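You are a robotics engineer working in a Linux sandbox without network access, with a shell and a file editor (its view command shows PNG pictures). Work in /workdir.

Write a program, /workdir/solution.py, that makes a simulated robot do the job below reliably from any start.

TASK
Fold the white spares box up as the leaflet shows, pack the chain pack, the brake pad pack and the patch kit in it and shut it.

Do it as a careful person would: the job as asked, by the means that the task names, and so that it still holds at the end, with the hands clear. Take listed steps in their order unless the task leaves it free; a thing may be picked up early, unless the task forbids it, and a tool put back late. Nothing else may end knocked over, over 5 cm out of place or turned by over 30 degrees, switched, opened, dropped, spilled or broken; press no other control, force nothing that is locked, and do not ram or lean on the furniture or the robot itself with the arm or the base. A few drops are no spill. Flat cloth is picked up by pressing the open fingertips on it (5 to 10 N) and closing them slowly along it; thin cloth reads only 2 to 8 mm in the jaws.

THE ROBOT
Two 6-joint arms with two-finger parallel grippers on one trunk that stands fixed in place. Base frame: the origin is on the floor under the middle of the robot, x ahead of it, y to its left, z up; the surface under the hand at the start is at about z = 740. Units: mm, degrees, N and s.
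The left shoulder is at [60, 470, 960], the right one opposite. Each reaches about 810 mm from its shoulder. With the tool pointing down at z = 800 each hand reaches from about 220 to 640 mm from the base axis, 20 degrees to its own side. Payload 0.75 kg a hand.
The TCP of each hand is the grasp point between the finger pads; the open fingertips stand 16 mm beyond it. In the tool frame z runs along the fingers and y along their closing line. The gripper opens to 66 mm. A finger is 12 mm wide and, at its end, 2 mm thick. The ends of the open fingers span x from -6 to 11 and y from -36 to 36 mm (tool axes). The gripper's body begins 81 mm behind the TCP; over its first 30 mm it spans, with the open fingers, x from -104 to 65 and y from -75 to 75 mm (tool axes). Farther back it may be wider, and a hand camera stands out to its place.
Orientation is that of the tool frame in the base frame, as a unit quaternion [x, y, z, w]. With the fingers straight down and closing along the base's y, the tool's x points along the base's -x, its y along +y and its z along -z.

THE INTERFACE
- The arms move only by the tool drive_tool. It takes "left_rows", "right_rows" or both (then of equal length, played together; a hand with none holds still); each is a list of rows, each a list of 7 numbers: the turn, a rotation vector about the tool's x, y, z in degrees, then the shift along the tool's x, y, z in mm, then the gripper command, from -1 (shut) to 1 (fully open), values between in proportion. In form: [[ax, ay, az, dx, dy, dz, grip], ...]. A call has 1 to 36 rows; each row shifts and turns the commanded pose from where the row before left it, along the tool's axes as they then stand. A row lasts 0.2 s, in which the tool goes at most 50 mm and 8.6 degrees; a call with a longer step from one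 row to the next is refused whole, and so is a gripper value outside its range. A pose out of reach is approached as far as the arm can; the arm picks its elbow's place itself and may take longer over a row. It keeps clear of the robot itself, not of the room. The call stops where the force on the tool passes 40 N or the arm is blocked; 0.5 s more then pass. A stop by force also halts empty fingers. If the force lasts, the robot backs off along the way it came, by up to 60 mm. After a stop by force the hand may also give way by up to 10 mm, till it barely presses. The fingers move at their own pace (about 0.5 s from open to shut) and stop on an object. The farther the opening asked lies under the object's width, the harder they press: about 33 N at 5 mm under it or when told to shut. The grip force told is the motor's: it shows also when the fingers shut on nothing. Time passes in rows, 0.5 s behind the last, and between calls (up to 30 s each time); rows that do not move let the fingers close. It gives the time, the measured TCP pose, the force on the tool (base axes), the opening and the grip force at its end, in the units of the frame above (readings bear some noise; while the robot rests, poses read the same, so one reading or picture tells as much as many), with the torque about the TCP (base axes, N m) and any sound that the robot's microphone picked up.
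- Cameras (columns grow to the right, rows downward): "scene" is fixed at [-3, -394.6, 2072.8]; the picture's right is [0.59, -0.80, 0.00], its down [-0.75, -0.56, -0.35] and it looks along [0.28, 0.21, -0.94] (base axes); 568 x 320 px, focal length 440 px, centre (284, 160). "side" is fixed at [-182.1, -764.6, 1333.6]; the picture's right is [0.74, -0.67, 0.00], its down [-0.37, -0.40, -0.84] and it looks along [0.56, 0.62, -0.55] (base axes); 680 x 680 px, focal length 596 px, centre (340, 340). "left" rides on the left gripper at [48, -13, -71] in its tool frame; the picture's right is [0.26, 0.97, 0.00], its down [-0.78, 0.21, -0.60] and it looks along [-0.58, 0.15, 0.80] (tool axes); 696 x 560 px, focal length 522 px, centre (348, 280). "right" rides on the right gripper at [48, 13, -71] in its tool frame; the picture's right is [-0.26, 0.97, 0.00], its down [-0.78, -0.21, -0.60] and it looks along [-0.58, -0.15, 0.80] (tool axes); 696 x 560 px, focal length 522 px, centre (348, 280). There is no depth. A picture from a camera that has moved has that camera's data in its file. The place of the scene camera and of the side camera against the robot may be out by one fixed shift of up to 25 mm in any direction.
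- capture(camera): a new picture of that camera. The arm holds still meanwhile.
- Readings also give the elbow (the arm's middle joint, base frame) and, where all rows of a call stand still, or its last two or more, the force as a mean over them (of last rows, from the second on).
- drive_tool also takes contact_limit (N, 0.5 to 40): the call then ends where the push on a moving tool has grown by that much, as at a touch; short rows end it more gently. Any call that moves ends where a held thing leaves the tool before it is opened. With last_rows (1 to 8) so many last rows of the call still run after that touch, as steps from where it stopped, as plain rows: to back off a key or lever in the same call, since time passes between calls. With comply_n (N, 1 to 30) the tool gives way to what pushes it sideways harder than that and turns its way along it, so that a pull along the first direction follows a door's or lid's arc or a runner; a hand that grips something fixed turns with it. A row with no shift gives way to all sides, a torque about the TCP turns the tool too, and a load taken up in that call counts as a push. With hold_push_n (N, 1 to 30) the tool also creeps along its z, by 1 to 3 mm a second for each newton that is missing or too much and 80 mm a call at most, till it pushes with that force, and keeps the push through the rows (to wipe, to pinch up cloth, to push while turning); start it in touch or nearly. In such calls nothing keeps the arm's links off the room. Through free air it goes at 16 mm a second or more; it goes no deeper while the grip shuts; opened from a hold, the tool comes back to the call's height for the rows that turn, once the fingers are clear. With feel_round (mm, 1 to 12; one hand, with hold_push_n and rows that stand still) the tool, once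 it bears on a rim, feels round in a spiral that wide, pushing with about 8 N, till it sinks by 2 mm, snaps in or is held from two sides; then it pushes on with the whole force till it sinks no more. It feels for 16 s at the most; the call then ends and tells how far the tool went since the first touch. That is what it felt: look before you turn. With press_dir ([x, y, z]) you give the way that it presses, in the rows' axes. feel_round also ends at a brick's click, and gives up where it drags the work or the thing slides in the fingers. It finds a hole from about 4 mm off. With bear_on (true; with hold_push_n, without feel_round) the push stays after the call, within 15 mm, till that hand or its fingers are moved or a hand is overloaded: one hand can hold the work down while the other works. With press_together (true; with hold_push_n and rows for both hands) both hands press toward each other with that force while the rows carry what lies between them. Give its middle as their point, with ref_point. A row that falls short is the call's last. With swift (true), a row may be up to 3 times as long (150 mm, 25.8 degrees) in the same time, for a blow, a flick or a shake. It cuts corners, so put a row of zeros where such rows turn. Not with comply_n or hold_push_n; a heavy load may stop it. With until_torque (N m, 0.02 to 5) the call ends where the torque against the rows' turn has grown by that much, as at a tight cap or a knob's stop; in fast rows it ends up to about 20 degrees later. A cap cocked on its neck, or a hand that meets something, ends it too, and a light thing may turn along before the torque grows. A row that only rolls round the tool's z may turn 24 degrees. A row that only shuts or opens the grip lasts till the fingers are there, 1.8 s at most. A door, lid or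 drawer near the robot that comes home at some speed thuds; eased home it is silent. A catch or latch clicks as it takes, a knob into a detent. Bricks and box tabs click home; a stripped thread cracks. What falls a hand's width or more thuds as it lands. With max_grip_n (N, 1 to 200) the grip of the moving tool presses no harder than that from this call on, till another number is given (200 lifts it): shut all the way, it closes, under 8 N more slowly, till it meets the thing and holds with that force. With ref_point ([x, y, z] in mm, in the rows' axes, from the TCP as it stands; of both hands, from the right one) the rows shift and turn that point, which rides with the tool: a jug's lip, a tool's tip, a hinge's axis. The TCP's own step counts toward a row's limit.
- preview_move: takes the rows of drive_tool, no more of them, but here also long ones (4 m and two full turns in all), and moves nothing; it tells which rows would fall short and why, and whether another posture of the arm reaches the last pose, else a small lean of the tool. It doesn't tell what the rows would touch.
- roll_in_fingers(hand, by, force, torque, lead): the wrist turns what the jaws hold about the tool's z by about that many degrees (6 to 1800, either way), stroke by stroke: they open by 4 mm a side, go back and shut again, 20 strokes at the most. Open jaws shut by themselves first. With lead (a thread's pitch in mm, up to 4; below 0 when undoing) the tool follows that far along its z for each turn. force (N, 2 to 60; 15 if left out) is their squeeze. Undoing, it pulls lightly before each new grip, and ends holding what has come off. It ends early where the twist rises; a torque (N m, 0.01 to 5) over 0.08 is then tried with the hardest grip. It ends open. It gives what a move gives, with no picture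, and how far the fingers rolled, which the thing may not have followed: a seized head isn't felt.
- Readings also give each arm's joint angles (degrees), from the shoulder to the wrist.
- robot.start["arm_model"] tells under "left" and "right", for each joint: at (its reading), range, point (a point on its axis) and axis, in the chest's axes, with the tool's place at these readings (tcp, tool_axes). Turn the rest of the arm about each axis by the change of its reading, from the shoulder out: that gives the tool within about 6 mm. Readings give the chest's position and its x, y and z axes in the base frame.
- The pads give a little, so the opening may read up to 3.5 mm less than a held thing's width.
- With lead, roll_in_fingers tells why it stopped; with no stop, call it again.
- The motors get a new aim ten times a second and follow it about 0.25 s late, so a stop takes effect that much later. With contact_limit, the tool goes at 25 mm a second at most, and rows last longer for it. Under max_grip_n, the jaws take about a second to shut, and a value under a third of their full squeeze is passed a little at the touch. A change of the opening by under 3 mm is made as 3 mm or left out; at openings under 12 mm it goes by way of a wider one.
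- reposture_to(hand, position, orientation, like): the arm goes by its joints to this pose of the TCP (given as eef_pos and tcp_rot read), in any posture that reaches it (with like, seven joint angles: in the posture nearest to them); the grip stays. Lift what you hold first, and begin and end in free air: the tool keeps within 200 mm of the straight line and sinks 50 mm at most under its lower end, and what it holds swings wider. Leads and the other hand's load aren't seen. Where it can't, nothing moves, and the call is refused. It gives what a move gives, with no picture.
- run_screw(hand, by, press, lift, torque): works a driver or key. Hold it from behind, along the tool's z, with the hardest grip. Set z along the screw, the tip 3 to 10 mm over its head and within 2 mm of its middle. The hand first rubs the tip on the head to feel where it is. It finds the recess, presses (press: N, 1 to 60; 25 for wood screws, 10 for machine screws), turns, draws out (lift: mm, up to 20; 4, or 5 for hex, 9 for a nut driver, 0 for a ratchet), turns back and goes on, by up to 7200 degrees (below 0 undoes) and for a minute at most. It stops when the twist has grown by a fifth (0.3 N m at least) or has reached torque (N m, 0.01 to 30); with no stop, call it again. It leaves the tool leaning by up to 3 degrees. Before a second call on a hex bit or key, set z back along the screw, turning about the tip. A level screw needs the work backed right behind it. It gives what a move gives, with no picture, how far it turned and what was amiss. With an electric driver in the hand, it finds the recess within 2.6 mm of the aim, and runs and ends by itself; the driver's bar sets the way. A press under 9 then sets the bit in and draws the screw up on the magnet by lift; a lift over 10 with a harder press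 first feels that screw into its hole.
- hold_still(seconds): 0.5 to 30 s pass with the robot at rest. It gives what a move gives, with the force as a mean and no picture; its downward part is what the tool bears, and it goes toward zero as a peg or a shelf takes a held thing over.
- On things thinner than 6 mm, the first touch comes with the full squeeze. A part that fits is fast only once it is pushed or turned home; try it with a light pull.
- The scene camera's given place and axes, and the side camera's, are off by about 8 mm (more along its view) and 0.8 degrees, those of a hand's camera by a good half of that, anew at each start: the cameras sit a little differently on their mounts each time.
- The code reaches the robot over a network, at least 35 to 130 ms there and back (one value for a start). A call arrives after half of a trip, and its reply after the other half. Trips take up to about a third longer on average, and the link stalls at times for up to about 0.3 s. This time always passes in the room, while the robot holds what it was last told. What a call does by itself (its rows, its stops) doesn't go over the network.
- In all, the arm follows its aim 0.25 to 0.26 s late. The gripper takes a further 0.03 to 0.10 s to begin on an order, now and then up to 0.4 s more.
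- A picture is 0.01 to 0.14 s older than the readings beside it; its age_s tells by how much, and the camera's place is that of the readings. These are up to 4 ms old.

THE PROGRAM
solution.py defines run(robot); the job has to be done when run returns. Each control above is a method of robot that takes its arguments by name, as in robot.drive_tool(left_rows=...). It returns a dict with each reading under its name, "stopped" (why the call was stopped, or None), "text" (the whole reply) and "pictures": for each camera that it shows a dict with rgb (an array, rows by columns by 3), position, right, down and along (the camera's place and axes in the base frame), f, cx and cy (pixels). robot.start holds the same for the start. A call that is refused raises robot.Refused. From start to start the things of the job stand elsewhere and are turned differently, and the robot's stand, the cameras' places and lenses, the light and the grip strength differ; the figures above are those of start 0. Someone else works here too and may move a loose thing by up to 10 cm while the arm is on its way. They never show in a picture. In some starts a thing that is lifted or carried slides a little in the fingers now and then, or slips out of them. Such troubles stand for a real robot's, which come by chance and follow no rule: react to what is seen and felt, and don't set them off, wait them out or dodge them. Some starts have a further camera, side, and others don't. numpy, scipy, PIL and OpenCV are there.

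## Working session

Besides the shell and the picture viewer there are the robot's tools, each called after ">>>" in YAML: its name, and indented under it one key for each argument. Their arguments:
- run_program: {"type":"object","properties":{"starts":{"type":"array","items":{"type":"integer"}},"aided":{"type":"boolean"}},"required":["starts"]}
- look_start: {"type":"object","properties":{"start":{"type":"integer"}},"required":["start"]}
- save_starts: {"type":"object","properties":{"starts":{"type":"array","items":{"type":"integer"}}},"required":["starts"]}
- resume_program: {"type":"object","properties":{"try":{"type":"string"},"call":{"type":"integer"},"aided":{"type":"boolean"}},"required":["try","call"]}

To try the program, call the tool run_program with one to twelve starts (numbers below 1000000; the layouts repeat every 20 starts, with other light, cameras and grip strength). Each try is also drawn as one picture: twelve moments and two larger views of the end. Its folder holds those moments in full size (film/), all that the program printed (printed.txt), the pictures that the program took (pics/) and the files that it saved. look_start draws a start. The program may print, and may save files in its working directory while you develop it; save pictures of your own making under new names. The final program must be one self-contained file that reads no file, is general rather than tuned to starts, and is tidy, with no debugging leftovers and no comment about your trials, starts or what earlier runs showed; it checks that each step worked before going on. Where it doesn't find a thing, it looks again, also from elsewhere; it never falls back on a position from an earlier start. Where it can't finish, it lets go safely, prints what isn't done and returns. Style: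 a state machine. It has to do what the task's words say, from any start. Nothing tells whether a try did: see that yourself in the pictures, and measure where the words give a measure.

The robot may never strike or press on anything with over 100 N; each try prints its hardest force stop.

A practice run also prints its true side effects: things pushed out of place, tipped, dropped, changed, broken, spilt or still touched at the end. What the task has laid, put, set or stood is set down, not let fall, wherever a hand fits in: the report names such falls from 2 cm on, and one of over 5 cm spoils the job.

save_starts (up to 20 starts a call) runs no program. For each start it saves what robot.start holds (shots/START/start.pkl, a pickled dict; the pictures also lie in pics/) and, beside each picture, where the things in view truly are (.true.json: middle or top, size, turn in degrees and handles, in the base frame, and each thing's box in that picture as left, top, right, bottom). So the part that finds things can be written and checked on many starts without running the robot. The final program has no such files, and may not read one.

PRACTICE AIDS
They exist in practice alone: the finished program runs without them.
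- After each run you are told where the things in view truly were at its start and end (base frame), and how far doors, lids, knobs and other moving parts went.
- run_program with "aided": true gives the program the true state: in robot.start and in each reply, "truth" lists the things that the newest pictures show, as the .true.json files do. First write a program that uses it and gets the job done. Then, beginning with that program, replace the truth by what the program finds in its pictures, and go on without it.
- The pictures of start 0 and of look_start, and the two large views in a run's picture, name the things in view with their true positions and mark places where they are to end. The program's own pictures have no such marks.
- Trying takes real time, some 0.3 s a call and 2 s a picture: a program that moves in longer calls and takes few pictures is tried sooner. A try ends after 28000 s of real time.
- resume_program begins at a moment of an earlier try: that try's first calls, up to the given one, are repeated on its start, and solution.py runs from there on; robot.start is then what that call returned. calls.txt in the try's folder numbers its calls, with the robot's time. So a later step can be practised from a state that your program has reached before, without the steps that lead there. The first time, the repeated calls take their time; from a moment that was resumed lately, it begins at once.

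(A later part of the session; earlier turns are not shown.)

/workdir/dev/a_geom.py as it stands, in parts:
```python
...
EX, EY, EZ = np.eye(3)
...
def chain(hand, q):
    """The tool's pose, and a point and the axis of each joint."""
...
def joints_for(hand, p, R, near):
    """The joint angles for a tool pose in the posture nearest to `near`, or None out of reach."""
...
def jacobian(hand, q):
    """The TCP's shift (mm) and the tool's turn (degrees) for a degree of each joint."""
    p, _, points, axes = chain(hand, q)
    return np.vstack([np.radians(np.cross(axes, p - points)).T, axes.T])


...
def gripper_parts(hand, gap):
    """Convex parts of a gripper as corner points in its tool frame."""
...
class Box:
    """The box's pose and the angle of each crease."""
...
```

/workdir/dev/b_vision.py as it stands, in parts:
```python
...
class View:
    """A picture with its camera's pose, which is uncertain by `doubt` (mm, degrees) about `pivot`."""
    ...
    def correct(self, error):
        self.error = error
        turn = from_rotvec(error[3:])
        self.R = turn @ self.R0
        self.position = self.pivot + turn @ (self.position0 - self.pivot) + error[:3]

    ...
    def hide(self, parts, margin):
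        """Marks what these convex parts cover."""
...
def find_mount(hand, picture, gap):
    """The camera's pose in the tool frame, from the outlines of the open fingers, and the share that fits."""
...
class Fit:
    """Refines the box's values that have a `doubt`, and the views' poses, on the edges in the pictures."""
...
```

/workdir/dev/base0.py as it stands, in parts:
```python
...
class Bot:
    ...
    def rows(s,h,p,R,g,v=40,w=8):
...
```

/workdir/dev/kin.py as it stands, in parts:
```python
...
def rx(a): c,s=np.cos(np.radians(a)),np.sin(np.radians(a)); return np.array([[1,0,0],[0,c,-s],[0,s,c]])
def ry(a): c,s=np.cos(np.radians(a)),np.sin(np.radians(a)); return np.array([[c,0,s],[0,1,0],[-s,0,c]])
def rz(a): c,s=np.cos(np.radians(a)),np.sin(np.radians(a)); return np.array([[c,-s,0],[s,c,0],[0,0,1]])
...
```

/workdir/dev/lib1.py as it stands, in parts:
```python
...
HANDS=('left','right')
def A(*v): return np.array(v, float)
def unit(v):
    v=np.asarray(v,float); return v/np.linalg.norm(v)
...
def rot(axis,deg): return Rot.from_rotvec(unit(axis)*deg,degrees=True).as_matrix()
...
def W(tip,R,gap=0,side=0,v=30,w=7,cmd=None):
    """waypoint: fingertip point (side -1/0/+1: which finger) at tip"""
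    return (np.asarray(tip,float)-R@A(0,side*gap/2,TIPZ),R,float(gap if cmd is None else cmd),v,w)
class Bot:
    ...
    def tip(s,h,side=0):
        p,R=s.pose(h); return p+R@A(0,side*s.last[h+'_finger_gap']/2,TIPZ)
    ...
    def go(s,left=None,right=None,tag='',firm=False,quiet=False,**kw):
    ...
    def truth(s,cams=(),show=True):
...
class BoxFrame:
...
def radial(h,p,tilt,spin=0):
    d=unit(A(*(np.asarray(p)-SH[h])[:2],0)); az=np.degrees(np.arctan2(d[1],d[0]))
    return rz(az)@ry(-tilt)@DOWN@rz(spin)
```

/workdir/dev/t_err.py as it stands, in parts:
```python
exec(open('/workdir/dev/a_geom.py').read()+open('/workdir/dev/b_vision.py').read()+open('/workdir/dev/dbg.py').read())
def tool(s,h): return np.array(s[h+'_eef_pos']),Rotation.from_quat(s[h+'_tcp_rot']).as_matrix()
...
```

>>> run_program:
  starts: [0]
  aided: true

```text
start 0: the program ran to its end; ended at 85 s after 56 calls; force stops 0; side effects: none; picture: runs/015_start0/film.png
truly, at the start (base frame, mm): white spares box middle [374.0, -262.0, 741.0], turned -176.0 degrees; chain pack middle [496.0, 101.0, 759.0], turned -104.0 degrees; white spares box inside top [374.0, -264.0, 743.0], turned -176.0 degrees; brake pad pack middle [411.0, 125.0, 758.0], turned -108.0 degrees; patch kit middle [329.0, 148.0, 758.0], turned -111.0 degrees; spares board middle [411.0, 125.0, 744.0], turned -106.0 degrees; white spares box front wall middle [367.0, -154.0, 741.0], turned to -0.0 degrees (shut 90.0, open 0.0); white spares box left side middle [497.0, -254.0, 741.0], turned to 0.0 degrees (shut 90.0, open 0.0); white spares box back wall middle [381.0, -370.0, 741.0], turned to -0.0 degrees (shut 90.0, open 0.0); white spares box right side middle [251.0, -271.0,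 741.0], turned to 0.0 degrees (shut 90.0, open 0.0); white spares box wall top middle [365.0, -124.0, 741.0], turned to -0.0 degrees (shut 90.0, open 0.0); white spares box inner wall middle [363.0, -95.0, 741.0], turned to -0.0 degrees (shut 90.0, open 0.0); white spares box left front ear middle [489.0, -146.0, 741.0], turned to -0.0 degrees (shut 90.0, open 0.0); white spares box left back ear middle [504.0, -361.0, 741.0], turned to 0.0 degrees (shut 90.0, open 0.0); white spares box right front ear middle [244.0, -163.0, 741.0], turned to -0.0 degrees (shut 90.0, open 0.0); white spares box right back ear middle [259.0, -378.0, 741.0], turned to 0.0 degrees (shut 90.0, open 0.0)
truly, at the end (base frame, mm): white spares box middle [365.0, -273.0, 742.0], turned -176.0 degrees; chain pack middle [496.0, 101.0, 759.0], turned -104.0 degrees; white spares box inside top [365.0, -274.0, 743.0], turned -176.0 degrees; brake pad pack middle [411.0, 125.0, 758.0], turned -108.0 degrees; patch kit middle [329.0, 148.0, 758.0], turned -111.0 degrees; white spares box inner wall middle [353.0, -105.0, 742.0], turned to 0.4 degrees (shut 90.0, open 0.0); white spares box wall top middle [355.0, -135.0, 742.0], turned to -0.3 degrees (shut 90.0, open 0.0); white spares box front wall middle [357.0, -165.0, 742.0], turned to 0.0 degrees (shut 90.0, open 0.0); white spares box right front ear middle [235.0, -173.0, 742.0], turned to 0.0 degrees (shut 90.0, open 0.0); white spares box left front ear middle [480.0, -157.0, 742.0], turned to 0.0 degrees (shut 90.0, open 0.0); white spares box right side middle [242.0, -281.0, 742.0], turned to 0.0 degrees (shut 90.0, open 0.0); white spares box left side middle [488.0, -264.0, 742.0], turned to 0.0 degrees (shut 90.0, open 0.0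); spares board middle [411.0, 125.0, 744.0], turned -106.0 degrees; white spares box back wall middle [372.0, -381.0, 742.0], turned to -0.0 degrees (shut 90.0, open 0.0); white spares box right back ear middle [249.0, -388.0, 742.0], turned to 0.0 degrees (shut 90.0, open 0.0); white spares box left back ear middle [495.0, -372.0, 742.0], turned to 0.3 degrees (shut 90.0, open 0.0)
truly, parts that move: white spares box front wall turns from 90 (shut) to 0 (open) degrees: -0 at the start, -0 to -0 on the way, 0 at the end; white spares box left side turns from 90 (shut) to 0 (open) degrees: 0 at the start, -0.1 to 13.2 on the way, 0 at the end; white spares box back wall turns from 90 (shut) to 0 (open) degrees: -0 at the start, -0 to -0 on the way, -0 at the end; white spares box right side turns from 90 (shut) to 0 (open) degrees: 0 at the start, 0 to 0 on the way, 0 at the end; white spares box wall top turns from 90 (shut) to 0 (open) degrees: -0 at the start, -0.4 to -0 on the way, -0.3 at the end; white spares box inner wall turns from 90 (shut) to 0 (open) degrees: -0 at the start, -0 to 7.8 on the way, 0.4 at the end; white spares box left front ear turns from 90 (shut) to 0 (open) degrees: -0 at the start, -0 to 0.1 on the way, 0 at the end; white spares box left back ear turns from 90 (shut) to 0 (open) degrees: 0 at the start, 0 to 0.4 on the way, 0.3 at the end
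   BOX [374.0, -262.0, 741.0] -176.0 0 {}
left side 9 12 -0.1/65/0/w2.3 -0.0/43/3/w2.8 -0.0/42/0/w4.6 0.0/66/0/w55.7
   BOX [363.0, -263.0, 742.0] -177.0 0 {}
left side 9 0 -0.0/64/0/w-0.3 0.1/58/10/w-0.1 3.6/58/9/w3.0 9.1/57/8/w8.1 13.2/57/7/w12.1 0.1/43/1/w13.1 0.1/66/0/w71.6
   BOX [363.0, -262.0, 742.0] -176.0 0 {}
left side 9 0 -0.0/64/0/w-0.3 0.0/58/8/w0.1 3.5/58/7/w3.4 9.2/58/6/w8.4 0.0/46/2/w10.5 0.0/41/1/w12.5 0.1/66/0/w71.6
   BOX [364.0, -261.0, 741.0] -176.0 0 {}
STOP None ['time_s: 52.6', "right hand out of reach, approached as far as the arm can: row 6 (row 6: the arm would meet the robot's body; short by 4.0 mm and 0.0 degrees)", "right joints allow a turn about the tool's z of: [0.0, 0.0]"]
STOP None ['time_s: 53.3', "right hand out of reach, approached as far as the arm can: row 1 (row 1: the arm would meet the robot's body; short by 4.0 mm and 0.0 degrees)", "right joints allow a turn about the tool's z of: [0.0, 0.0]"]
STOP None ['time_s: 54.1', "right hand out of reach, approached as far as the arm can: row 1 (row 1: the arm would meet the robot's body; short by 16.0 mm and 1.0 degrees)", "right joints allow a turn about the tool's z of: [210.0, -140.0]"]
STOP None ['time_s: 55.0', "right hand out of reach, approached as far as the arm can: row 1 (row 1: the arm would meet the robot's body; short by 5.0 mm and 1.0 degrees)", "right joints allow a turn about the tool's z of: [210.0, 0.0]"]
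STOP None ['time_s: 55.8', "right hand out of reach, approached as far as the arm can: row 1 (row 1: the arm would meet the robot's body; short by 23.0 mm and 4.0 degrees)", "right joints allow a turn about the tool's z of: [0.0, 0.0]"]
right side 9 0 0.0/66/0/w15.1 0.0/57/0/w14.9 0.0/42/0/w10.7 0.0/66/0/w57.2
   BOX [364.0, -261.0, 741.0] -176.0 0 {}
left front ear 6 0 0.0/64/0/w-0.3 -0.0/43/4/w-0.1 -0.0/43/4/w1.7 0.0/66/0/w47.1
   BOX [363.0, -265.0, 742.0] -176.0 0 {}
inner wall 9 0 0.0/63/0/w-0.6 0.2/47/9/w-0.4 2.7/47/9/w1.8 7.8/47/9/w6.5 0.4/42/1/w9.1 0.4/66/0/w60.2
   BOX [365.0, -273.0, 742.0] -176.0 0 {}
```

```bash
cd /workdir/dev; cat p_arm.py; cat base0.py | head -40; python3 - <<'E'
import pickle
L=pickle.load(open('/workdir/runs/004_start0/log.pkl','rb'))
print(len(L)); print(L[0] if not isinstance(L[0],dict) else {k:(v if k not in ('pic',) else '') for k,v in L[0].items()})
E
```

```text
def run(robot):
    b=Bot(robot); log=[]
    def go(h,p,R,g=None,**kw):
        b.go(h,p,R,g,**kw); log.append((h,np.array(p,float),R,{k:v for k,v in b.last.items() if k not in('pictures','truth','arm_model')}))
    D=frame([0,0,-1],[0,1,0])
    def tilt(a,yaw=0): return Rot.from_euler('z',yaw,degrees=True).as_matrix()@Rot.from_euler('y',-a,degrees=True).as_matrix()@D
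    go('left',[380,200,950],D)
    go('right',[380,-260,850],D,-1)
    for rows in ([[0,0,0,0,0,20,0]],[[0,0,0,-500,0,0,0]],[[0,0,0,100,0,100,0]],[[0,0,0,150,0,100,0]],[[0,0,0,200,0,100,0]],[[0,0,0,250,0,0,0]]):
        print(robot.preview_move(right_rows=rows))
    rs=np.random.RandomState(0)
    for k in range(24):
        go('right',A(380,-260,850)+rs.uniform(-1,1,3)*[90,130,50],Rot.from_rotvec(rs.uniform(-20,20,3),degrees=True).as_matrix()@D)
    go('right',[380,-260,800],D)
    for d in ([0,0,-1],[0,0,1],[1,0,0],[-1,0,0],[0,1,0],[0,-1,0]):
        for k in range(6): go('right',b.cmd['right'][0]+A(*d)*2,D)
    for k in range(3):
        b.last=robot.hold_still(seconds=3); print(b.pose('right')[0],b.last['right_wrist_force'])
    for z in (770,764,760,756,752,748,744,740,744,748,752,756,760,770,850): go('right',[380,-260,z],D)
    go('right',[380,-130,870],tilt(54,90),1)
    for yaw in (0,-90):
        go('left',[380,130,830],tilt(0,yaw)); robot.capture(camera='right')
    go('left',[380,130,830],tilt(0,-90),-1);go('left',[380,130,830],tilt(0,-90),-1); robot.capture(camera='right')
    go('left',[380,130,830],tilt(0,90),1); robot.capture(camera='right')
    pickle.dump(log,open('log.pkl','wb'))
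import numpy as np, json, pickle
from scipy.spatial.transform import Rotation as Rot
from PIL import Image

def A(*v): return np.array(v, float)
def unit(v):
    v=np.asarray(v,float); return v/np.linalg.norm(v)
def frame(z, y):
    z=unit(z); y=np.asarray(y,float); y=unit(y-z*(y@z)); return np.column_stack([np.cross(y,z),y,z])

class Bot:
    def __init__(s, robot):
        s.r=robot; s.last=robot.start
        s.cmd={h:(np.array(s.last[h+'_eef_pos'],float),Rot.from_quat(s.last[h+'_tcp_rot']).as_matrix()) for h in('left','right')}
        s.grip={'left':1,'right':1}
    def pose(s,h): return np.array(s.last[h+'_eef_pos'],float),Rot.from_quat(s.last[h+'_tcp_rot']).as_matrix()
    def rows(s,h,p,R,g,v=40,w=8):
        p0,R0=s.cmd[h]
        rv=Rot.from_matrix(R0.T@R).as_rotvec(degrees=True)
        n=int(max(1,np.ceil(np.linalg.norm(p-p0)/v),np.ceil(np.linalg.norm(rv)/w)))
        out=[]; Rk=R0
        for k in range(n):
            out.append([*(rv/n),*(Rk.T@(p-p0)/n),g])
            Rk=Rk@Rot.from_rotvec(rv/n,degrees=True).as_matrix()
        return [[float(x) for x in r] for r in out]
    def go(s,h,p,R,g=None,v=40,w=8,**kw):
        if g is None: g=s.grip[h]
        s.grip[h]=g
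        p=np.asarray(p,float)
        rows=s.rows(h,p,R,g,v,w)
        for i in range(0,len(rows),36):
            s.last=s.r.drive_tool(**{h+'_rows':rows[i:i+36]},**kw)
        s.cmd[h]=(p,R)
        q,Q=s.pose(h)
        print('go',h,p.round(1),'->',q,(q-p).round(1),Rot.from_matrix(Q@R.T).as_rotvec(degrees=True).round(1),s.last['stopped'],s.last[h+'_wrist_force'],s.last[h+'_joint angles'],s.last['time_s'],list(s.last.get('pictures',{})))
        return s.last
84
('left', array([380., 200., 950.]), array([[-1.,  0.,  0.],
       [ 0.,  1.,  0.],
       [ 0.,  0., -1.]]), {'stopped': None, 'text': "time_s: 1.4\nleft_eef_pos: [380.2, 196.7, 946.3]\nleft_tcp_rot: [-0.002, 1.0, 0.004, -0.006]\nleft_wrist_force: [4.3, -3.9, 0.6]\nleft_wrist_torque: [0.05, 0.0, 0.03]\nleft_finger_gap: 66.1\nleft_grip_force: 0.1\nleft_joint angles: [40.4, 15.3, 0.0, 91.6, 0.2, 73.9, 40.5]\nleft_elbow: [164.2, 381.1, 1234.0]\nright_eef_pos: [385.7, -259.5, 995.7]\nright_tcp_rot: [-0.002, 1.0, -0.006, -0.009]\nright_wrist_force: [-1.3, 0.1, -0.4]\nright_wrist_torque: [0.01, -0.02, -0.01]\nright_finger_gap: 66.1\nright_grip_force: 0.0\nright_joint angles: [32.9, 7.3, 0.0, 93.1, 0.1, 80.8, 32.6]\nright_elbow: [142.0, -416.9, 1249.8]\nleft joints allow a turn about the tool's z of: [210.0, -130.0]\nchest position: [-0.1, -0.0, 960.0]\nchest axes: [[1.0, 0.0, 0.0], [0.0, 1.0, 0.0], [0.0, 0.0, 1.0]]", 'time_s': 1.4, 'left_eef_pos': [380.2, 196.7, 946.3], 'left_tcp_rot': [-0.002, 1.0, 0.004, -0.006], 'left_wrist_force': [4.3, -3.9, 0.6], 'left_wrist_torque': [0.05, 0.0, 0.03], 'left_finger_gap': 66.1, 'left_grip_force': 0.1, 'left_joint angles': [40.4, 15.3, 0.0, 91.6, 0.2, 73.9, 40.5], 'left_elbow': [164.2, 381.1, 1234.0], 'right_eef_pos': [385.7, -259.5, 995.7], 'right_tcp_rot': [-0.002, 1.0, -0.006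, -0.009], 'right_wrist_force': [-1.3, 0.1, -0.4], 'right_wrist_torque': [0.01, -0.02, -0.01], 'right_finger_gap': 66.1, 'right_grip_force': 0.0, 'right_joint angles': [32.9, 7.3, 0.0, 93.1, 0.1, 80.8, 32.6], 'right_elbow': [142.0, -416.9, 1249.8], "left joints allow a turn about the tool's z of": [210.0, -130.0], 'chest position': [-0.1, -0.0, 960.0], 'chest axes': [[1.0, 0.0, 0.0], [0.0, 1.0, 0.0], [0.0, 0.0, 1.0]]})
```

```bash
cd /workdir/dev; cat > t_kp.py <<'E'
exec(open('/workdir/dev/a_geom.py').read()); import pickle
np.set_printoptions(suppress=True,precision=2,linewidth=200)
L=pickle.load(open('/workdir/runs/004_start0/log.pkl','rb'))
X=[];Y=[];Q=[];G=[]
for h,p,R,s in L:
    if h!='right': continue
    q=np.delete(s[h+'_joint angles'],2); qc=joints_for(h,p,R,q)
    J=jacobian(h,q); J=np.vstack([J[:3]*180/np.pi/1000,J[3:]])
    tau=-J.T@np.r_[s[h+'_wrist_force'],s[h+'_wrist_torque']]
    X.append(qc-q);Y.append(tau);Q.append(q)
    _,Rt,pts,ax=chain(h,q); tcp=chain(h,q)[0]
    G.append([[np.cross(c-pts[i],EZ)@ax[i]/1000 for c in (pts[2],pts[3],tcp)] for i in range(6)])
X,Y,Q,G=map(np.array,(X,Y,Q,G))
for i in range(6):
    cols=[X[:,i],np.ones(len(X))]+([G[:,i,k] for k in range(3) if k>=(0,0,1,2,2,9)[i]] if i else [])
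    Amat=np.array(cols).T; c,*_=np.linalg.lstsq(Amat,Y[:,i],rcond=None)
    print(i,c,'rms',np.std(Y[:,i]-Amat@c).round(3),'tau pct',np.percentile(Y[:,i],[5,25,75,95]),'lag',np.percentile(X[:,i],[5,25,75,95]))
E
python3 t_kp.py
```

```text
0 [ 0.65 -0.07] rms 0.225 tau pct [-0.49 -0.16  0.19  0.38] lag [-0.29 -0.13  0.36  0.43]
1 [  2.17   6.35 -29.3   32.93  -5.57] rms 1.213 tau pct [-0.91 -0.25  0.51  6.26] lag [-1.02 -0.6   0.37  1.39]
2 [ 1.98 -1.55  0.74 -4.24] rms 0.557 tau pct [-1.58 -1.11  1.09  1.64] lag [-0.43  0.12  0.87  1.03]
3 [-0.04  0.02  1.38] rms 0.133 tau pct [-0.19 -0.09  0.13  0.23] lag [-0.32 -0.08  0.    0.52]
4 [  0.96   0.51 -19.19] rms 0.712 tau pct [-1.44 -0.63  0.6   1.03] lag [-1.44 -0.73 -0.34  0.11]
5 [ 0.1  -0.01] rms 0.041 tau pct [-0.07 -0.03  0.07  0.1 ] lag [-0.32  0.03  0.57  0.61]
```

```bash
cd /workdir/dev; cat > e3.py <<'E'
def run(robot):
    b=Bot(robot); B=BoxFrame(b.truth())
    hp=B(10,115,3); RL=radial('left',hp,38)
    b.go(left=W(hp+A(0,0,60),RL),quiet=True)
    out=unit(RL[:,2]*A(1,1,0))
    b.go(left=W(hp+A(0,0,8),RL),quiet=True)
    for d in (5,15,25,35):
        b.go(left=W(hp-A(0,0,d)-0.75*d*out,RL,v=4),tag='hold',firm=True)
    b.go(right=W(B(160,60,60),B.R@rz(90)@DOWN,66,-1),quiet=True)
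    def st(tag,p,**kw):
        b.go(right=p,tag=tag,quiet=True,**kw); T=b.truth(show=False); L=b.last
        print(tag,'B',B.R.T@(b.tip('right',-1)-B.o),'F',B.R.T@L['right_wrist_force'],T['']['centre'][:2],T['']['yaw'],T['left side']['now'])
        return T['left side']['now']
    lean,depth,speed=20,13,3
    B=BoxFrame(b.truth(['right'],show=False)); R=rot(B.v,lean)@B.R@rz(90)@DOWN; v=60
    b.go(right=[W(B(153,v,30),R,66,-1),W(B(153,v,8),R,66,-1,v=8)],quiet=True)
    b.go(right=W(B(152,v,-3),R,66,-1,v=3),firm=True,quiet=True)
    st('in',W(B(150-depth,v,-3),R,66,-1,v=3),firm=True)
    for u,w in ((136,6),(135,12),(134,18),(132,24),(129,30),(125,36),(120,42),(113,47),(105,50)):
        a=st('lift',W(B(u,v,w),R,66,-1,v=speed),firm=True)
        if w>15 and a<3: break
    b.go(right=W(B(140,v,50),R,66,-1),quiet=True);b.truth(['right'])
    pickle.dump(b.log,open('log.pkl','wb'))
E
cat kin.py lib1.py e3.py > ../solution.py
```

```text
(no output)
```

>>> run_program:
  starts: [0]
  aided: true

```text
start 0: the program ran to its end; ended at 23 s after 17 calls; force stops 0; side effects: spares box front is still touched; picture: runs/016_start0/film.png
truly, at the start (base frame, mm): white spares box middle [374.0, -262.0, 741.0], turned -176.0 degrees; chain pack middle [496.0, 101.0, 759.0], turned -104.0 degrees; white spares box inside top [374.0, -264.0, 743.0], turned -176.0 degrees; brake pad pack middle [411.0, 125.0, 758.0], turned -108.0 degrees; patch kit middle [329.0, 148.0, 758.0], turned -111.0 degrees; spares board middle [411.0, 125.0, 744.0], turned -106.0 degrees; white spares box front wall middle [367.0, -154.0, 741.0], turned to -0.0 degrees (shut 90.0, open 0.0); white spares box left side middle [497.0, -254.0, 741.0], turned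 to 0.0 degrees (shut 90.0, open 0.0); white spares box back wall middle [381.0, -370.0, 741.0], turned to -0.0 degrees (shut 90.0, open 0.0); white spares box right side middle [251.0, -271.0, 741.0], turned to 0.0 degrees (shut 90.0, open 0.0); white spares box wall top middle [365.0, -124.0, 741.0], turned to -0.0 degrees (shut 90.0, open 0.0); white spares box inner wall middle [363.0, -95.0, 741.0], turned to -0.0 degrees (shut 90.0, open 0.0); white spares box left front ear middle [489.0, -146.0, 741.0], turned to -0.0 degrees (shut 90.0, open 0.0); white spares box left back ear middle [504.0, -361.0, 741.0], turned to 0.0 degrees (shut 90.0, open 0.0); white spares box right front ear middle [244.0, -163.0, 741.0], turned to -0.0 degrees (shut 90.0, open 0.0); white spares box right back ear middle [259.0, -378.0, 741.0], turned to 0.0 degrees (shut 90.0, open 0.0)
truly, at the end (base frame, mm): white spares box middle [363.0, -262.0, 742.0], turned -179.0 degrees; chain pack middle [496.0, 101.0, 759.0], turned -104.0 degrees; white spares box inside top [363.0, -264.0, 743.0], turned -179.0 degrees; brake pad pack middle [411.0, 125.0, 758.0], turned -108.0 degrees; patch kit middle [329.0, 148.0, 758.0], turned -111.0 degrees; white spares box wall top middle [360.0, -124.0, 741.0], turned to 0.2 degrees (shut 90.0, open 0.0); white spares box front wall middle [360.0, -154.0, 741.0], turned to -0.0 degrees (shut 90.0, open 0.0); white spares box inner wall middle [359.0, -95.0, 742.0], turned to -0.0 degrees (shut 90.0, open 0.0); white spares box left front ear middle [483.0, -152.0, 742.0], turned to 0.0 degrees (shut 90.0, open 0.0); white spares box left side middle [486.0, -259.0, 742.0], turned to -0.0 degrees (shut 90.0, open 0.0); white spares box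 right front ear middle [237.0, -158.0, 742.0], turned to 0.0 degrees (shut 90.0, open 0.0); white spares box right side middle [240.0, -265.0, 742.0], turned to 0.0 degrees (shut 90.0, open 0.0); white spares box left back ear middle [488.0, -367.0, 742.0], turned to -0.0 degrees (shut 90.0, open 0.0); box leaflet middle [695.0, -226.0, 873.0], turned -89.0 degrees; white spares box back wall middle [365.0, -371.0, 742.0], turned to -0.0 degrees (shut 90.0, open 0.0); spares board middle [411.0, 125.0, 744.0], turned -106.0 degrees
truly, parts that move: white spares box front wall turns from 90 (shut) to 0 (open) degrees: -0 at the start, -0 to -0 on the way, -0 at the end; white spares box left side turns from 90 (shut) to 0 (open) degrees: 0 at the start, 0 to 9 on the way, -0 at the end; white spares box back wall turns from 90 (shut) to 0 (open) degrees: -0 at the start, -0 to -0 on the way, -0 at the end; white spares box right side turns from 90 (shut) to 0 (open) degrees: 0 at the start, 0 to 0 on the way, 0 at the end; white spares box wall top turns from 90 (shut) to 0 (open) degrees: -0 at the start, -0 to 0.2 on the way, 0.2 at the end; white spares box inner wall turns from 90 (shut) to 0 (open) degrees: -0 at the start, -0 to -0 on the way, -0 at the end; white spares box left front ear turns from 90 (shut) to 0 (open) degrees: -0 at the start, -0 to -0 on the way, 0 at the end; white spares box left back ear turns from 90 (shut) to 0 (open) degrees: 0 at the start, 0 to 0 on the way, -0 at the end
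   BOX [374.0, -262.0, 741.0] -176.0 0 {}
5s hold l tip [ 377.7 -149.5  751.9] err [ 3.2 -6.  13.6] F [0.8, -1.4, 7.8] gap 0.0
6s hold l tip [ 377.7 -148.9  751.9] err [  6.5 -11.7  23.3] F [4.4, -8.1, 7.5] gap 0.0
8s hold l tip [ 376.7 -147.3  752.4] err [  8.9 -16.6  33.6] F [4.4, -10.0, 10.4] gap 0.0
9s hold l tip [ 375.5 -145.3  752.2] err [ 11.  -21.   43.1] F [4.8, -7.9, 14.0] gap 0.0
in B [149.5  58.1   0.9] F [14.6  5.4  1.4] [373.0, -261.0] -176.0 -0.0
lift B [145.5  55.3   0.8] F [13.6  3.8 -3.5] [367.0, -262.0] -178.0 0.1
lift B [144.   53.8   4.3] F [14.3  3.2 -3.4] [365.0, -262.0] -178.0 3.8
lift B [142.3  52.9   9. ] F [13.7  3.4 -4.7] [364.0, -262.0] -178.0 9.0
lift B [131.6  58.6  13.8] F [ 8.9  3.4 -2.9] [363.0, -262.0] -179.0 -0.0
   BOX [363.0, -262.0, 742.0] -179.0 0 {}
```

```bash
cd /workdir/dev; cat > e4.py <<'E'
def run(robot):
    b=Bot(robot); B=BoxFrame(b.truth()); log=[]
    def cap(h,tag=''):
        r=robot.capture(camera=h)
        log.append(dict(h=h,tag=tag,pic=r['pictures'][h],truth=r['truth'],cmd=b.cmd[h],des=b.des[h],state={k:v for k,v in b.last.items() if k not in('pictures','truth','arm_model')}))
    for h in HANDS: cap(h,'start')
    b.go(left=W([380,150,980],DOWN,66),quiet=True)
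    def R(yaw,tx=0,ty=0): return rz(yaw)@DOWN@rx(tx)@ry(ty)
    for u,v,w,r in ((0,0,200,R(0)),(-30,60,120,R(0)),(90,60,60,R(90)),(90,60,50,R(90,25)),(90,60,50,R(90,-25)),(60,60,60,R(60,0,25)),(60,60,60,R(60,0,-25)),
                    (-60,70,60,R(0)),(-70,-100,60,R(-90)),(0,-200,120,R(-60)),(80,-120,70,R(0)),(0,-150,200,R(140,0,0)),(90,60,60,R(90))):
        try: b.go(right=W(B(u,v,w),r,66,v=45,w=8),quiet=True); cap('right')
        except RuntimeError as e: print(e)
    for w in (20,0,-6,-12,20):
        b.go(right=W(B(90,60,w),R(90,8),66,v=10),quiet=True,firm=True); cap('right',f'press{w}')
    b.go(right=[W(B(0,0,150),R(45),66),W([330,-450,950],R(0),66)],quiet=True)
    for u,v,w,t,s in ((0,200,150,10,0),(0,160,80,30,0),(50,150,60,35,20),(-60,150,60,30,-40),(0,130,60,35,70),(0,120,30,38,0),(0,120,0,38,0),(0,120,-15,38,0),(0,120,-30,38,0),(0,120,30,38,0)):
        try: b.go(left=W(B(u,v,w),radial('left',B(u,v),t,s),66,v=45 if w>0 else 10,w=8),quiet=True,firm=w<=0); cap('left',f'w{w}')
        except RuntimeError as e: print(e)
    pickle.dump(log,open('log.pkl','wb'))
E
cat kin.py lib1.py e4.py > ../solution.py
```

```text
(no output)
```

>>> run_program:
  starts: [20,40,60]
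  aided: true

```text
start 20: the program ran to its end; ended at 61 s after 60 calls; force stops 0; side effects: none; picture: runs/017_start20/film.png
truly, at the start (base frame, mm): white spares box middle [374.0, -262.0, 741.0], turned -176.0 degrees; chain pack middle [496.0, 101.0, 759.0], turned -104.0 degrees; white spares box inside top [374.0, -264.0, 743.0], turned -176.0 degrees; brake pad pack middle [411.0, 125.0, 758.0], turned -108.0 degrees; patch kit middle [329.0, 148.0, 758.0], turned -111.0 degrees; white spares box left back ear middle [504.0, -361.0, 741.0], turned to 0.0 degrees (shut 90.0, open 0.0); white spares box back wall middle [381.0, -370.0, 741.0], turned to -0.0 degrees (shut 90.0, open 0.0); white spares box left side middle [497.0, -254.0, 741.0], turned to 0.0 degrees (shut 90.0, open 0.0); white spares box left lid wing middle [501.0, -469.0, 741.0], turned to 0.0 degrees (shut 90.0, open 0.0); white spares box lid middle [389.0, -473.0, 741.0], turned to 0.0 degrees (shut 90.0, open 0.0); box leaflet middle [695.0, -226.0, 873.0], turned -89.0 degrees; white spares box right back ear middle [259.0, -378.0, 741.0], turned to 0.0 degrees (shut 90.0, open 0.0); white spares box left front ear middle [489.0, -146.0, 741.0], turned to -0.0 degrees (shut 90.0, open 0.0); white spares box front wall middle [367.0, -154.0, 741.0], turned to -0.0 degrees (shut 90.0, open 0.0); white spares box right side middle [251.0, -271.0, 741.0], turned to 0.0 degrees (shut 90.0, open 0.0); white spares box right lid wing middle [277.0, -484.0, 741.0], turned to 0.0 degrees (shut 90.0, open 0.0)
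truly, at the end (base frame, mm): white spares box middle [376.0, -269.0, 742.0], turned -176.0 degrees; chain pack middle [496.0, 101.0, 759.0], turned -104.0 degrees; white spares box inside top [376.0, -271.0, 743.0], turned -176.0 degrees; brake pad pack middle [411.0, 125.0, 758.0], turned -108.0 degrees; patch kit middle [329.0, 148.0, 758.0], turned -111.0 degrees; white spares box wall top middle [366.0, -131.0, 742.0], turned to 0.0 degrees (shut 90.0, open 0.0); white spares box inner wall middle [364.0, -102.0, 742.0], turned to 0.0 degrees (shut 90.0, open 0.0); white spares box front wall middle [368.0, -161.0, 742.0], turned to -0.0 degrees (shut 90.0, open 0.0); white spares box right front ear middle [246.0, -171.0, 742.0], turned to 0.0 degrees (shut 90.0, open 0.0); white spares box left front ear middle [491.0, -153.0, 742.0], turned to 0.0 degrees (shut 90.0, open 0.0); white spares box right side middle [253.0, -278.0, 742.0], turned to 0.0 degrees (shut 90.0, open 0.0); white spares box left side middle [499.0, -260.0, 742.0], turned to 0.0 degrees (shut 90.0, open 0.0); white spares box right lid wing middle [280.0, -491.0, 742.0], turned to 0.0 degrees (shut 90.0, open 0.0); white spares box lid middle [392.0, -480.0, 741.0], turned to 0.0 degrees (shut 90.0, open 0.0); white spares box right back ear middle [262.0, -385.0, 742.0], turned to 0.0 degrees (shut 90.0, open 0.0); white spares box back wall middle [384.0, -377.0, 742.0], turned to -0.0 degrees (shut 90.0, open 0.0)
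truly, parts that move: white spares box left back ear turns from 90 (shut) to 0 (open) degrees: 0 at the start, 0 to 0 on the way, 0 at the end; white spares box back wall turns from 90 (shut) to 0 (open) degrees: -0 at the start, -0 to -0 on the way, -0 at the end; white spares box left side turns from 90 (shut) to 0 (open) degrees: 0 at the start, 0 to 0 on the way, 0 at the end; white spares box left lid wing turns from 90 (shut) to 0 (open) degrees: 0 at the start, 0 to 0 on the way, 0 at the end; white spares box lid turns from 90 (shut) to 0 (open) degrees: 0 at the start, 0 to 0 on the way, 0 at the end; white spares box right back ear turns from 90 (shut) to 0 (open) degrees: 0 at the start, 0 to 0 on the way, 0 at the end; white spares box left front ear turns from 90 (shut) to 0 (open) degrees: -0 at the start, -0 to -0 on the way, 0 at the end; white spares box front wall turns from 90 (shut) to 0 (open) degrees: -0 at the start, -0 to -0 on the way, -0 at the end
   BOX [374.0, -262.0, 741.0] -176.0 0 {}

start 40: the program ran to its end; ended at 56 s after 60 calls; force stops 0; side effects: none; picture: runs/017_start40/film.png
truly, at the start (base frame, mm): white spares box middle [374.0, -262.0, 741.0], turned -176.0 degrees; chain pack middle [496.0, 101.0, 759.0], turned -104.0 degrees; white spares box inside top [374.0, -264.0, 743.0], turned -176.0 degrees; brake pad pack middle [411.0, 125.0, 758.0], turned -108.0 degrees; patch kit middle [329.0, 148.0, 758.0], turned -111.0 degrees; white spares box left side middle [497.0, -254.0, 741.0], turned to 0.0 degrees (shut 90.0, open 0.0); white spares box left back ear middle [504.0, -361.0, 741.0], turned to 0.0 degrees (shut 90.0, open 0.0); spares board middle [411.0, 125.0, 744.0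], turned -106.0 degrees; white spares box back wall middle [381.0, -370.0, 741.0], turned to -0.0 degrees (shut 90.0, open 0.0); white spares box left front ear middle [489.0, -146.0, 741.0], turned to -0.0 degrees (shut 90.0, open 0.0); box leaflet middle [695.0, -226.0, 873.0], turned -89.0 degrees; white spares box front wall middle [367.0, -154.0, 741.0], turned to -0.0 degrees (shut 90.0, open 0.0); white spares box left lid wing middle [501.0, -469.0, 741.0], turned to 0.0 degrees (shut 90.0, open 0.0); white spares box lid middle [389.0, -473.0, 741.0], turned to 0.0 degrees (shut 90.0, open 0.0); white spares box inner wall middle [363.0, -95.0, 741.0], turned to -0.0 degrees (shut 90.0, open 0.0); white spares box wall top middle [365.0, -124.0, 741.0], turned to -0.0 degrees (shut 90.0, open 0.0)
truly, at the end (base frame, mm): white spares box middle [376.0, -269.0, 742.0], turned -176.0 degrees; chain pack middle [496.0, 101.0, 759.0], turned -104.0 degrees; white spares box inside top [376.0, -270.0, 743.0], turned -176.0 degrees; brake pad pack middle [411.0, 125.0, 758.0], turned -108.0 degrees; patch kit middle [329.0, 148.0, 758.0], turned -111.0 degrees; white spares box wall top middle [366.0, -131.0, 742.0], turned to 0.1 degrees (shut 90.0, open 0.0); white spares box inner wall middle [364.0, -102.0, 742.0], turned to 0.0 degrees (shut 90.0, open 0.0); white spares box front wall middle [368.0, -161.0, 742.0], turned to -0.0 degrees (shut 90.0, open 0.0); white spares box right front ear middle [245.0, -171.0, 742.0], turned to 0.0 degrees (shut 90.0, open 0.0); white spares box left front ear middle [491.0, -152.0, 742.0], turned to 0.0 degrees (shut 90.0, open 0.0); white spares box right side middle [253.0, -278.0, 742.0], turned to 0.0 degrees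 (shut 90.0, open 0.0); white spares box left side middle [499.0, -260.0, 742.0], turned to 0.0 degrees (shut 90.0, open 0.0); white spares box right lid wing middle [280.0, -491.0, 742.0], turned to 0.0 degrees (shut 90.0, open 0.0); white spares box lid middle [392.0, -479.0, 741.0], turned to 0.0 degrees (shut 90.0, open 0.0); white spares box right back ear middle [261.0, -385.0, 742.0], turned to 0.0 degrees (shut 90.0, open 0.0); white spares box back wall middle [384.0, -377.0, 741.0], turned to 0.0 degrees (shut 90.0, open 0.0)
truly, parts that move: white spares box left side turns from 90 (shut) to 0 (open) degrees: 0 at the start, 0 to 0 on the way, 0 at the end; white spares box left back ear turns from 90 (shut) to 0 (open) degrees: 0 at the start, 0 to 0 on the way, 0 at the end; white spares box back wall turns from 90 (shut) to 0 (open) degrees: -0 at the start, -0 to -0 on the way, 0 at the end; white spares box left front ear turns from 90 (shut) to 0 (open) degrees: -0 at the start, -0 to -0 on the way, 0 at the end; white spares box front wall turns from 90 (shut) to 0 (open) degrees: -0 at the start, -0 to -0 on the way, -0 at the end; white spares box left lid wing turns from 90 (shut) to 0 (open) degrees: 0 at the start, 0 to 0 on the way, 0 at the end; white spares box lid turns from 90 (shut) to 0 (open) degrees: 0 at the start, 0 to 0 on the way, 0 at the end; white spares box inner wall turns from 90 (shut) to 0 (open) degrees: -0 at the start, -0 to -0 on the way, 0 at the end
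   BOX [374.0, -262.0, 741.0] -176.0 0 {}

start 60: the program ran to its end; ended at 59 s after 60 calls; force stops 0; side effects: none; picture: runs/017_start60/film.png
truly, at the start (base frame, mm): white spares box middle [374.0, -262.0, 741.0], turned -176.0 degrees; chain pack middle [496.0, 101.0, 759.0], turned -104.0 degrees; white spares box inside top [374.0, -264.0, 743.0], turned -176.0 degrees; brake pad pack middle [411.0, 125.0, 758.0], turned -108.0 degrees; patch kit middle [329.0, 148.0, 758.0], turned -111.0 degrees; white spares box left side middle [497.0, -254.0, 741.0], turned to 0.0 degrees (shut 90.0, open 0.0); white spares box left back ear middle [504.0, -361.0, 741.0], turned to 0.0 degrees (shut 90.0, open 0.0); spares board middle [411.0, 125.0, 744.0], turned -106.0 degrees; white spares box back wall middle [381.0, -370.0, 741.0], turned to -0.0 degrees (shut 90.0, open 0.0); box leaflet middle [695.0, -226.0, 873.0], turned -89.0 degrees; white spares box left front ear middle [489.0, -146.0, 741.0], turned to -0.0 degrees (shut 90.0, open 0.0); white spares box inner wall middle [363.0, -95.0, 741.0], turned to -0.0 degrees (shut 90.0, open 0.0); white spares box front wall middle [367.0, -154.0, 741.0], turned to -0.0 degrees (shut 90.0, open 0.0); white spares box left lid wing middle [501.0, -469.0, 741.0], turned to 0.0 degrees (shut 90.0, open 0.0); white spares box wall top middle [365.0, -124.0, 741.0], turned to -0.0 degrees (shut 90.0, open 0.0); white spares box lid middle [389.0, -473.0, 741.0], turned to 0.0 degrees (shut 90.0, open 0.0)
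truly, at the end (base frame, mm): white spares box middle [377.0, -269.0, 742.0], turned -176.0 degrees; chain pack middle [496.0, 101.0, 759.0], turned -104.0 degrees; white spares box inside top [377.0, -271.0, 743.0], turned -176.0 degrees; brake pad pack middle [411.0, 125.0, 758.0], turned -108.0 degrees; patch kit middle [329.0, 148.0, 758.0], turned -111.0 degrees; white spares box wall top middle [367.0, -131.0, 742.0], turned to 0.2 degrees (shut 90.0, open 0.0); white spares box inner wall middle [365.0, -102.0, 742.0], turned to 0.0 degrees (shut 90.0, open 0.0); white spares box front wall middle [369.0, -161.0, 742.0], turned to -0.0 degrees (shut 90.0, open 0.0); white spares box right front ear middle [246.0, -171.0, 742.0], turned to 0.0 degrees (shut 90.0, open 0.0); white spares box left front ear middle [492.0, -153.0, 742.0], turned to 0.0 degrees (shut 90.0, open 0.0); white spares box right side middle [254.0, -278.0, 742.0], turned to 0.0 degrees (shut 90.0, open 0.0); white spares box left side middle [500.0, -260.0, 742.0], turned to 0.0 degrees (shut 90.0, open 0.0); white spares box right lid wing middle [280.0, -491.0, 742.0], turned to 0.0 degrees (shut 90.0, open 0.0); white spares box lid middle [392.0, -480.0, 741.0], turned to -0.0 degrees (shut 90.0, open 0.0); white spares box right back ear middle [262.0, -385.0, 742.0], turned to 0.0 degrees (shut 90.0, open 0.0); white spares box back wall middle [385.0, -377.0, 741.0], turned to 0.0 degrees (shut 90.0, open 0.0)
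truly, parts that move: white spares box left side turns from 90 (shut) to 0 (open) degrees: 0 at the start, 0 to 0 on the way, 0 at the end; white spares box left back ear turns from 90 (shut) to 0 (open) degrees: 0 at the start, 0 to 0 on the way, 0 at the end; white spares box back wall turns from 90 (shut) to 0 (open) degrees: -0 at the start, -0 to -0 on the way, 0 at the end; white spares box left front ear turns from 90 (shut) to 0 (open) degrees: -0 at the start, -0 to -0 on the way, 0 at the end; white spares box inner wall turns from 90 (shut) to 0 (open) degrees: -0 at the start, -0 to -0 on the way, 0 at the end; white spares box front wall turns from 90 (shut) to 0 (open) degrees: -0 at the start, -0 to -0 on the way, -0 at the end; white spares box left lid wing turns from 90 (shut) to 0 (open) degrees: 0 at the start, 0 to 0 on the way, 0 at the end; white spares box wall top turns from 90 (shut) to 0 (open) degrees: -0 at the start, -0 to 0.2 on the way, 0.2 at the end
   BOX [374.0, -262.0, 741.0] -176.0 0 {}
```

```bash
cd /workdir/dev; cat > t_err2.py <<'E'
exec(open('/workdir/dev/a_geom.py').read()+open('/workdir/dev/b_vision.py').read()+open('/workdir/dev/dbg.py').read())
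import sys
np.set_printoptions(precision=2)
def tool(s,h): return np.array(s[h+'_eef_pos']),Rotation.from_quat(s[h+'_tcp_rot']).as_matrix()
CEN={'':(0,0),'front wall':(0,108.2),'left side':(123.2,0),'right side':(-123.2,0),'back wall':(0,-108.2),'wall top':(0,138.1),'inner wall':(0,167.5),'lid':(0,-211.2)}
def pose_of(things):
    P=[(CEN[n],t['centre'][:2]) for t in things for n in [t['name'].replace('white spares box','').strip()] if n in CEN]
    a=np.array([p[0] for p in P],float);b=np.array([p[1] for p in P],float); am,bm=a.mean(0),b.mean(0)
    z=((b-bm)@[1,1j]*np.conj((a-am)@[1,1j])).sum(); yaw=np.degrees(np.angle(z)); o=bm-rot(EZ,yaw)[:2,:2]@am
    return Box(x=o[0],y=o[1],yaw=yaw)
out={}
for run in sys.argv[1:]:
    L=pickle.load(open(f'/workdir/runs/{run}/log.pkl','rb')); mounts={}; rows=[]
    for e in L:
        h=e['h']; s=e['state']
        if h not in mounts: mounts[h]=find_mount(h,e['pic'],s[h+'_finger_gap'])[0]
        Rm,tm=mounts[h]; p,R=tool(s,h); box=pose_of(e['truth'])
        best=None
        for e0 in [np.zeros(6)]+([np.r_[0,0,0,d] for d in 3*np.vstack([np.eye(3),-np.eye(3)])]):
            v=View(e['pic'],R@Rm,p+R@tm,p,(8,4)); v.hide([x@R.T+p for x in gripper_parts(h,66)[:4]],3); v.correct(e0)
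            f=Fit(box,[v],{},reaches=(60,40,24,12,6,3))
            if best is None or f.count>best[0].count: best=f,v
            if f.share>.85: break
        f,v=best; q=np.delete(s[h+'_joint angles'],2); qc=joints_for(h,*e['cmd'],q)
        dq=np.linalg.solve(jacobian(h,q),v.error)
        J=jacobian(h,q); tau=-np.vstack([J[:3]*180/np.pi/1000,J[3:]]).T@np.r_[s[h+'_wrist_force'],s[h+'_wrist_torque']]
        rows.append(dict(h=h,tag=e['tag'],q=q,qc=qc,err=v.error,share=f.share,count=f.count,tau=tau,dq=dq))
        if run==sys.argv[1]: print(h[0],e['tag'][:8].ljust(8),np.round(v.error,1),f.count,round(f.share,2),'dq',np.round(dq,1),'lag',np.round(qc-q,1))
    out[run]=rows
pickle.dump(out,open('/workdir/tmp/err.pkl','wb'))
E
python3 t_err2.py 017_start40 017_start20 017_start60
```

```text
l start    [-0.2  0.7 -0.5  1.2  0.1 -0.6] 13 1.0 dq [ 0.2  0.7 -1.  -0.7  1.3 -0.3] lag [-0.   0.   0.  -0.1 -0.1  0.1]
r start    [-5.3 -0.9  1.1 -0.6 -1.2 -0.1] 119 0.99 dq [ 0.6 -1.6  2.2 -1.  -1.4  0.9] lag [ 0.   0.1 -0.1 -0.1  0.1  0.1]
r          [-3.7  4.1 -2.7 -1.3 -1.4 -0.4] 88 1.0 dq [ 1.8 -0.2  0.8 -2.  -1.   2.9] lag [ 0.2 -0.5  0.2 -0.2 -0.1  0.1]
r          [-3.2  2.1 -0.8 -0.3 -1.1  0.3] 85 1.0 dq [ 1.1 -0.4  0.7 -1.2 -0.9  1.4] lag [-0.   0.4  0.6  0.4 -0.2 -0.3]
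r          [-0.4  1.4  0.1 -0.9 -0.9  0. ] 67 0.97 dq [ 0.7 -0.   0.  -1.4 -0.2  1.4] lag [-0.2  0.3 -0.1  0.4 -0.2 -0.7]
r          [-2.1  3.2  2.3 -0.8 -1.1 -0.6] 64 1.0 dq [ 1.2 -0.1 -0.  -3.1  1.   3.9] lag [ 0.4 -1.1  0.9 -0.1 -0.6  0.5]
r          [-0.6  0.3 -0.5 -1.3 -0.6 -0. ] 60 0.98 dq [ 0.5 -0.1  0.  -1.2 -0.1  1. ] lag [-0.3  0.1  0.5  0.6 -0.3 -0.5]
r          [-2.9  1.6  1.8 -1.3 -1.7 -0.3] 61 0.87 dq [ 1.  -0.6  0.9 -1.4 -0.4  2.1] lag [ 0.2  0.4 -0.4  0.1  0.2  0.5]
r          [-3.8  3.2 -0.3 -0.6 -0.4 -0.1] 65 1.0 dq [ 1.1 -0.3  0.4 -2.1 -0.8  2.6] lag [-0.4 -1.   0.6  0.2 -0.  -0.2]
r          [-2.2  2.9 -1.6 -0.3 -0.6  0.4] 108 0.99 dq [ 0.9  0.2  0.1 -0.9 -0.5  1.1] lag [ 0.5  0.2 -0.5  0.7  0.5  0.4]
r          [ 1.5  1.6  1.3  0.1 -0.2  0.3] 91 0.87 dq [ 0.1 -0.1 -0.3  0.1  0.2 -0.2] lag [-0.3 -0.4  0.4 -0.1  0.4  0.5]
r          [ 1.1  0.9  1.3 -0.7  0.3  0.3] 51 1.0 dq [ 0.6  0.2 -0.6 -0.9  0.8  0.8] lag [-0.6  0.3 -0.5 -0.6  0.4 -0.7]
r          [-1.8 -0.6 -1.5 -0.3 -1.2  0.8] 55 0.92 dq [ 0.3 -0.7  1.6 -0.7 -2.  -0.1] lag [ 0.1  0.7 -0.4 -0.3 -0.1 -0.6]
r          [ 2.1 -1.4 -0.2 -1.  -0.2  0. ] 145 0.98 dq [ 0.3  0.3 -0.4 -1.1  0.   0.7] lag [-0.1 -0.3 -0.1 -0.2  0.3 -0.2]
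r          [-0.1  1.5 -0.1 -0.8 -0.7  0.1] 65 0.98 dq [ 0.6  0.1 -0.2 -1.3 -0.   1.2] lag [-0.3  0.4 -0.9  0.5  0.7 -0.2]
r press20  [ 0.1  2.4 -0.2 -0.7 -0.6  0.2] 53 0.96 dq [ 0.6  0.2 -0.3 -1.4  0.1  1.3] lag [ 0.1  0.2  0.8  0.5 -0.4 -0. ]
r press0   [-1.9  1.6  1.5 -1.2 -0.9 -0.6] 56 0.98 dq [ 1.  -0.2  0.2 -2.4  0.3  3.2] lag [ 0.1  0.7  0.5  0.2 -0.6  0.1]
r press-6  [-2.   1.6  1.6 -1.1 -0.8 -0.5] 56 0.98 dq [ 0.9 -0.2  0.1 -2.3  0.4  3. ] lag [ 0.1  1.3  0.5  0.2 -1.2  0.2]
r press-12 [-2.4  2.   1.4 -1.1 -1.  -0.5] 56 0.98 dq [ 1.  -0.3  0.3 -2.4  0.1  3.1] lag [ 0.1  2.1  0.5  0.1 -1.8  0.4]
r press20  [-2.   1.5  1.5 -1.2 -0.9 -0.5] 58 0.97 dq [ 1.  -0.2  0.1 -2.3  0.4  2.9] lag [ 0.1 -1.2  0.6  0.4 -0.2 -0.1]
l w150     [-0.   2.5 -1.4  1.2 -0.2 -0.6] 197 1.0 dq [ 0.1  0.5 -0.8 -0.7  1.3 -0.5] lag [ 0.   0.8 -1.4  0.4  0.5 -0.4]
l w80      [ 0.1  1.8 -3.1  1.3 -0.3 -0.8] 184 0.97 dq [ 0.   0.5 -0.6 -0.7  1.2 -0.5] lag [ 0.1 -0.   0.5  0.3 -1.  -0.2]
l w60      [-1.3  2.5 -2.6  1.4 -0.5 -0.5] 178 0.97 dq [ 0.2  0.   0.1 -1.6  0.8  0.5] lag [-0.4  0.4 -0.6  0.6 -0.4 -1. ]
l w60      [-2.1  1.5 -3.2  1.2 -0.3 -0.7] 135 1.0 dq [ 0.3  0.3 -0.3 -0.8  0.9 -0.1] lag [ 0.4 -1.6  1.2  0.2 -0.8  0.7]
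l w60      [ 1.1  1.4 -3.6  1.2 -0.6 -0.6] 219 0.96 dq [ 0.   0.5 -0.6 -1.1  0.9 -0.2] lag [-0.2  0.4 -0.2  0.7 -0.7 -0.8]
l w30      [-1.1  1.3 -4.5  1.4 -0.4 -0.6] 147 1.0 dq [ 0.2  0.5 -0.6 -1.2  1.1  0.1] lag [ 0.3  0.1  0.3  0.7 -0.6 -0.2]
l w0       [-1.1  1.3 -4.1  1.4 -0.4 -0.3] 132 0.99 dq [ 0.2  0.5 -0.6 -1.8  1.1  0.9] lag [ 0.   0.8  0.5  0.7 -0.9 -0.6]
l w-15     [-1.   1.6 -4.1  1.3 -0.3 -0.5] 133 1.0 dq [ 0.1  0.4 -0.4 -1.2  1.   0.3] lag [ 0.   1.7  0.9  0.2 -0.4 -0.5]
l w-30     [-0.4  1.5 -4.3  1.3 -0.3 -0.6] 131 1.0 dq [ 0.1  0.5 -0.6 -0.8  1.1 -0.2] lag [ 0.   2.7  1.2  0.1 -0.1 -0.3]
l w30      [-0.8  1.1 -4.3  1.2 -0.3 -0.6] 136 0.99 dq [ 0.1  0.6 -0.7 -1.   1.1  0.1] lag [ 0.  -1.5  0.3  0.3  0.2 -0.1]
```

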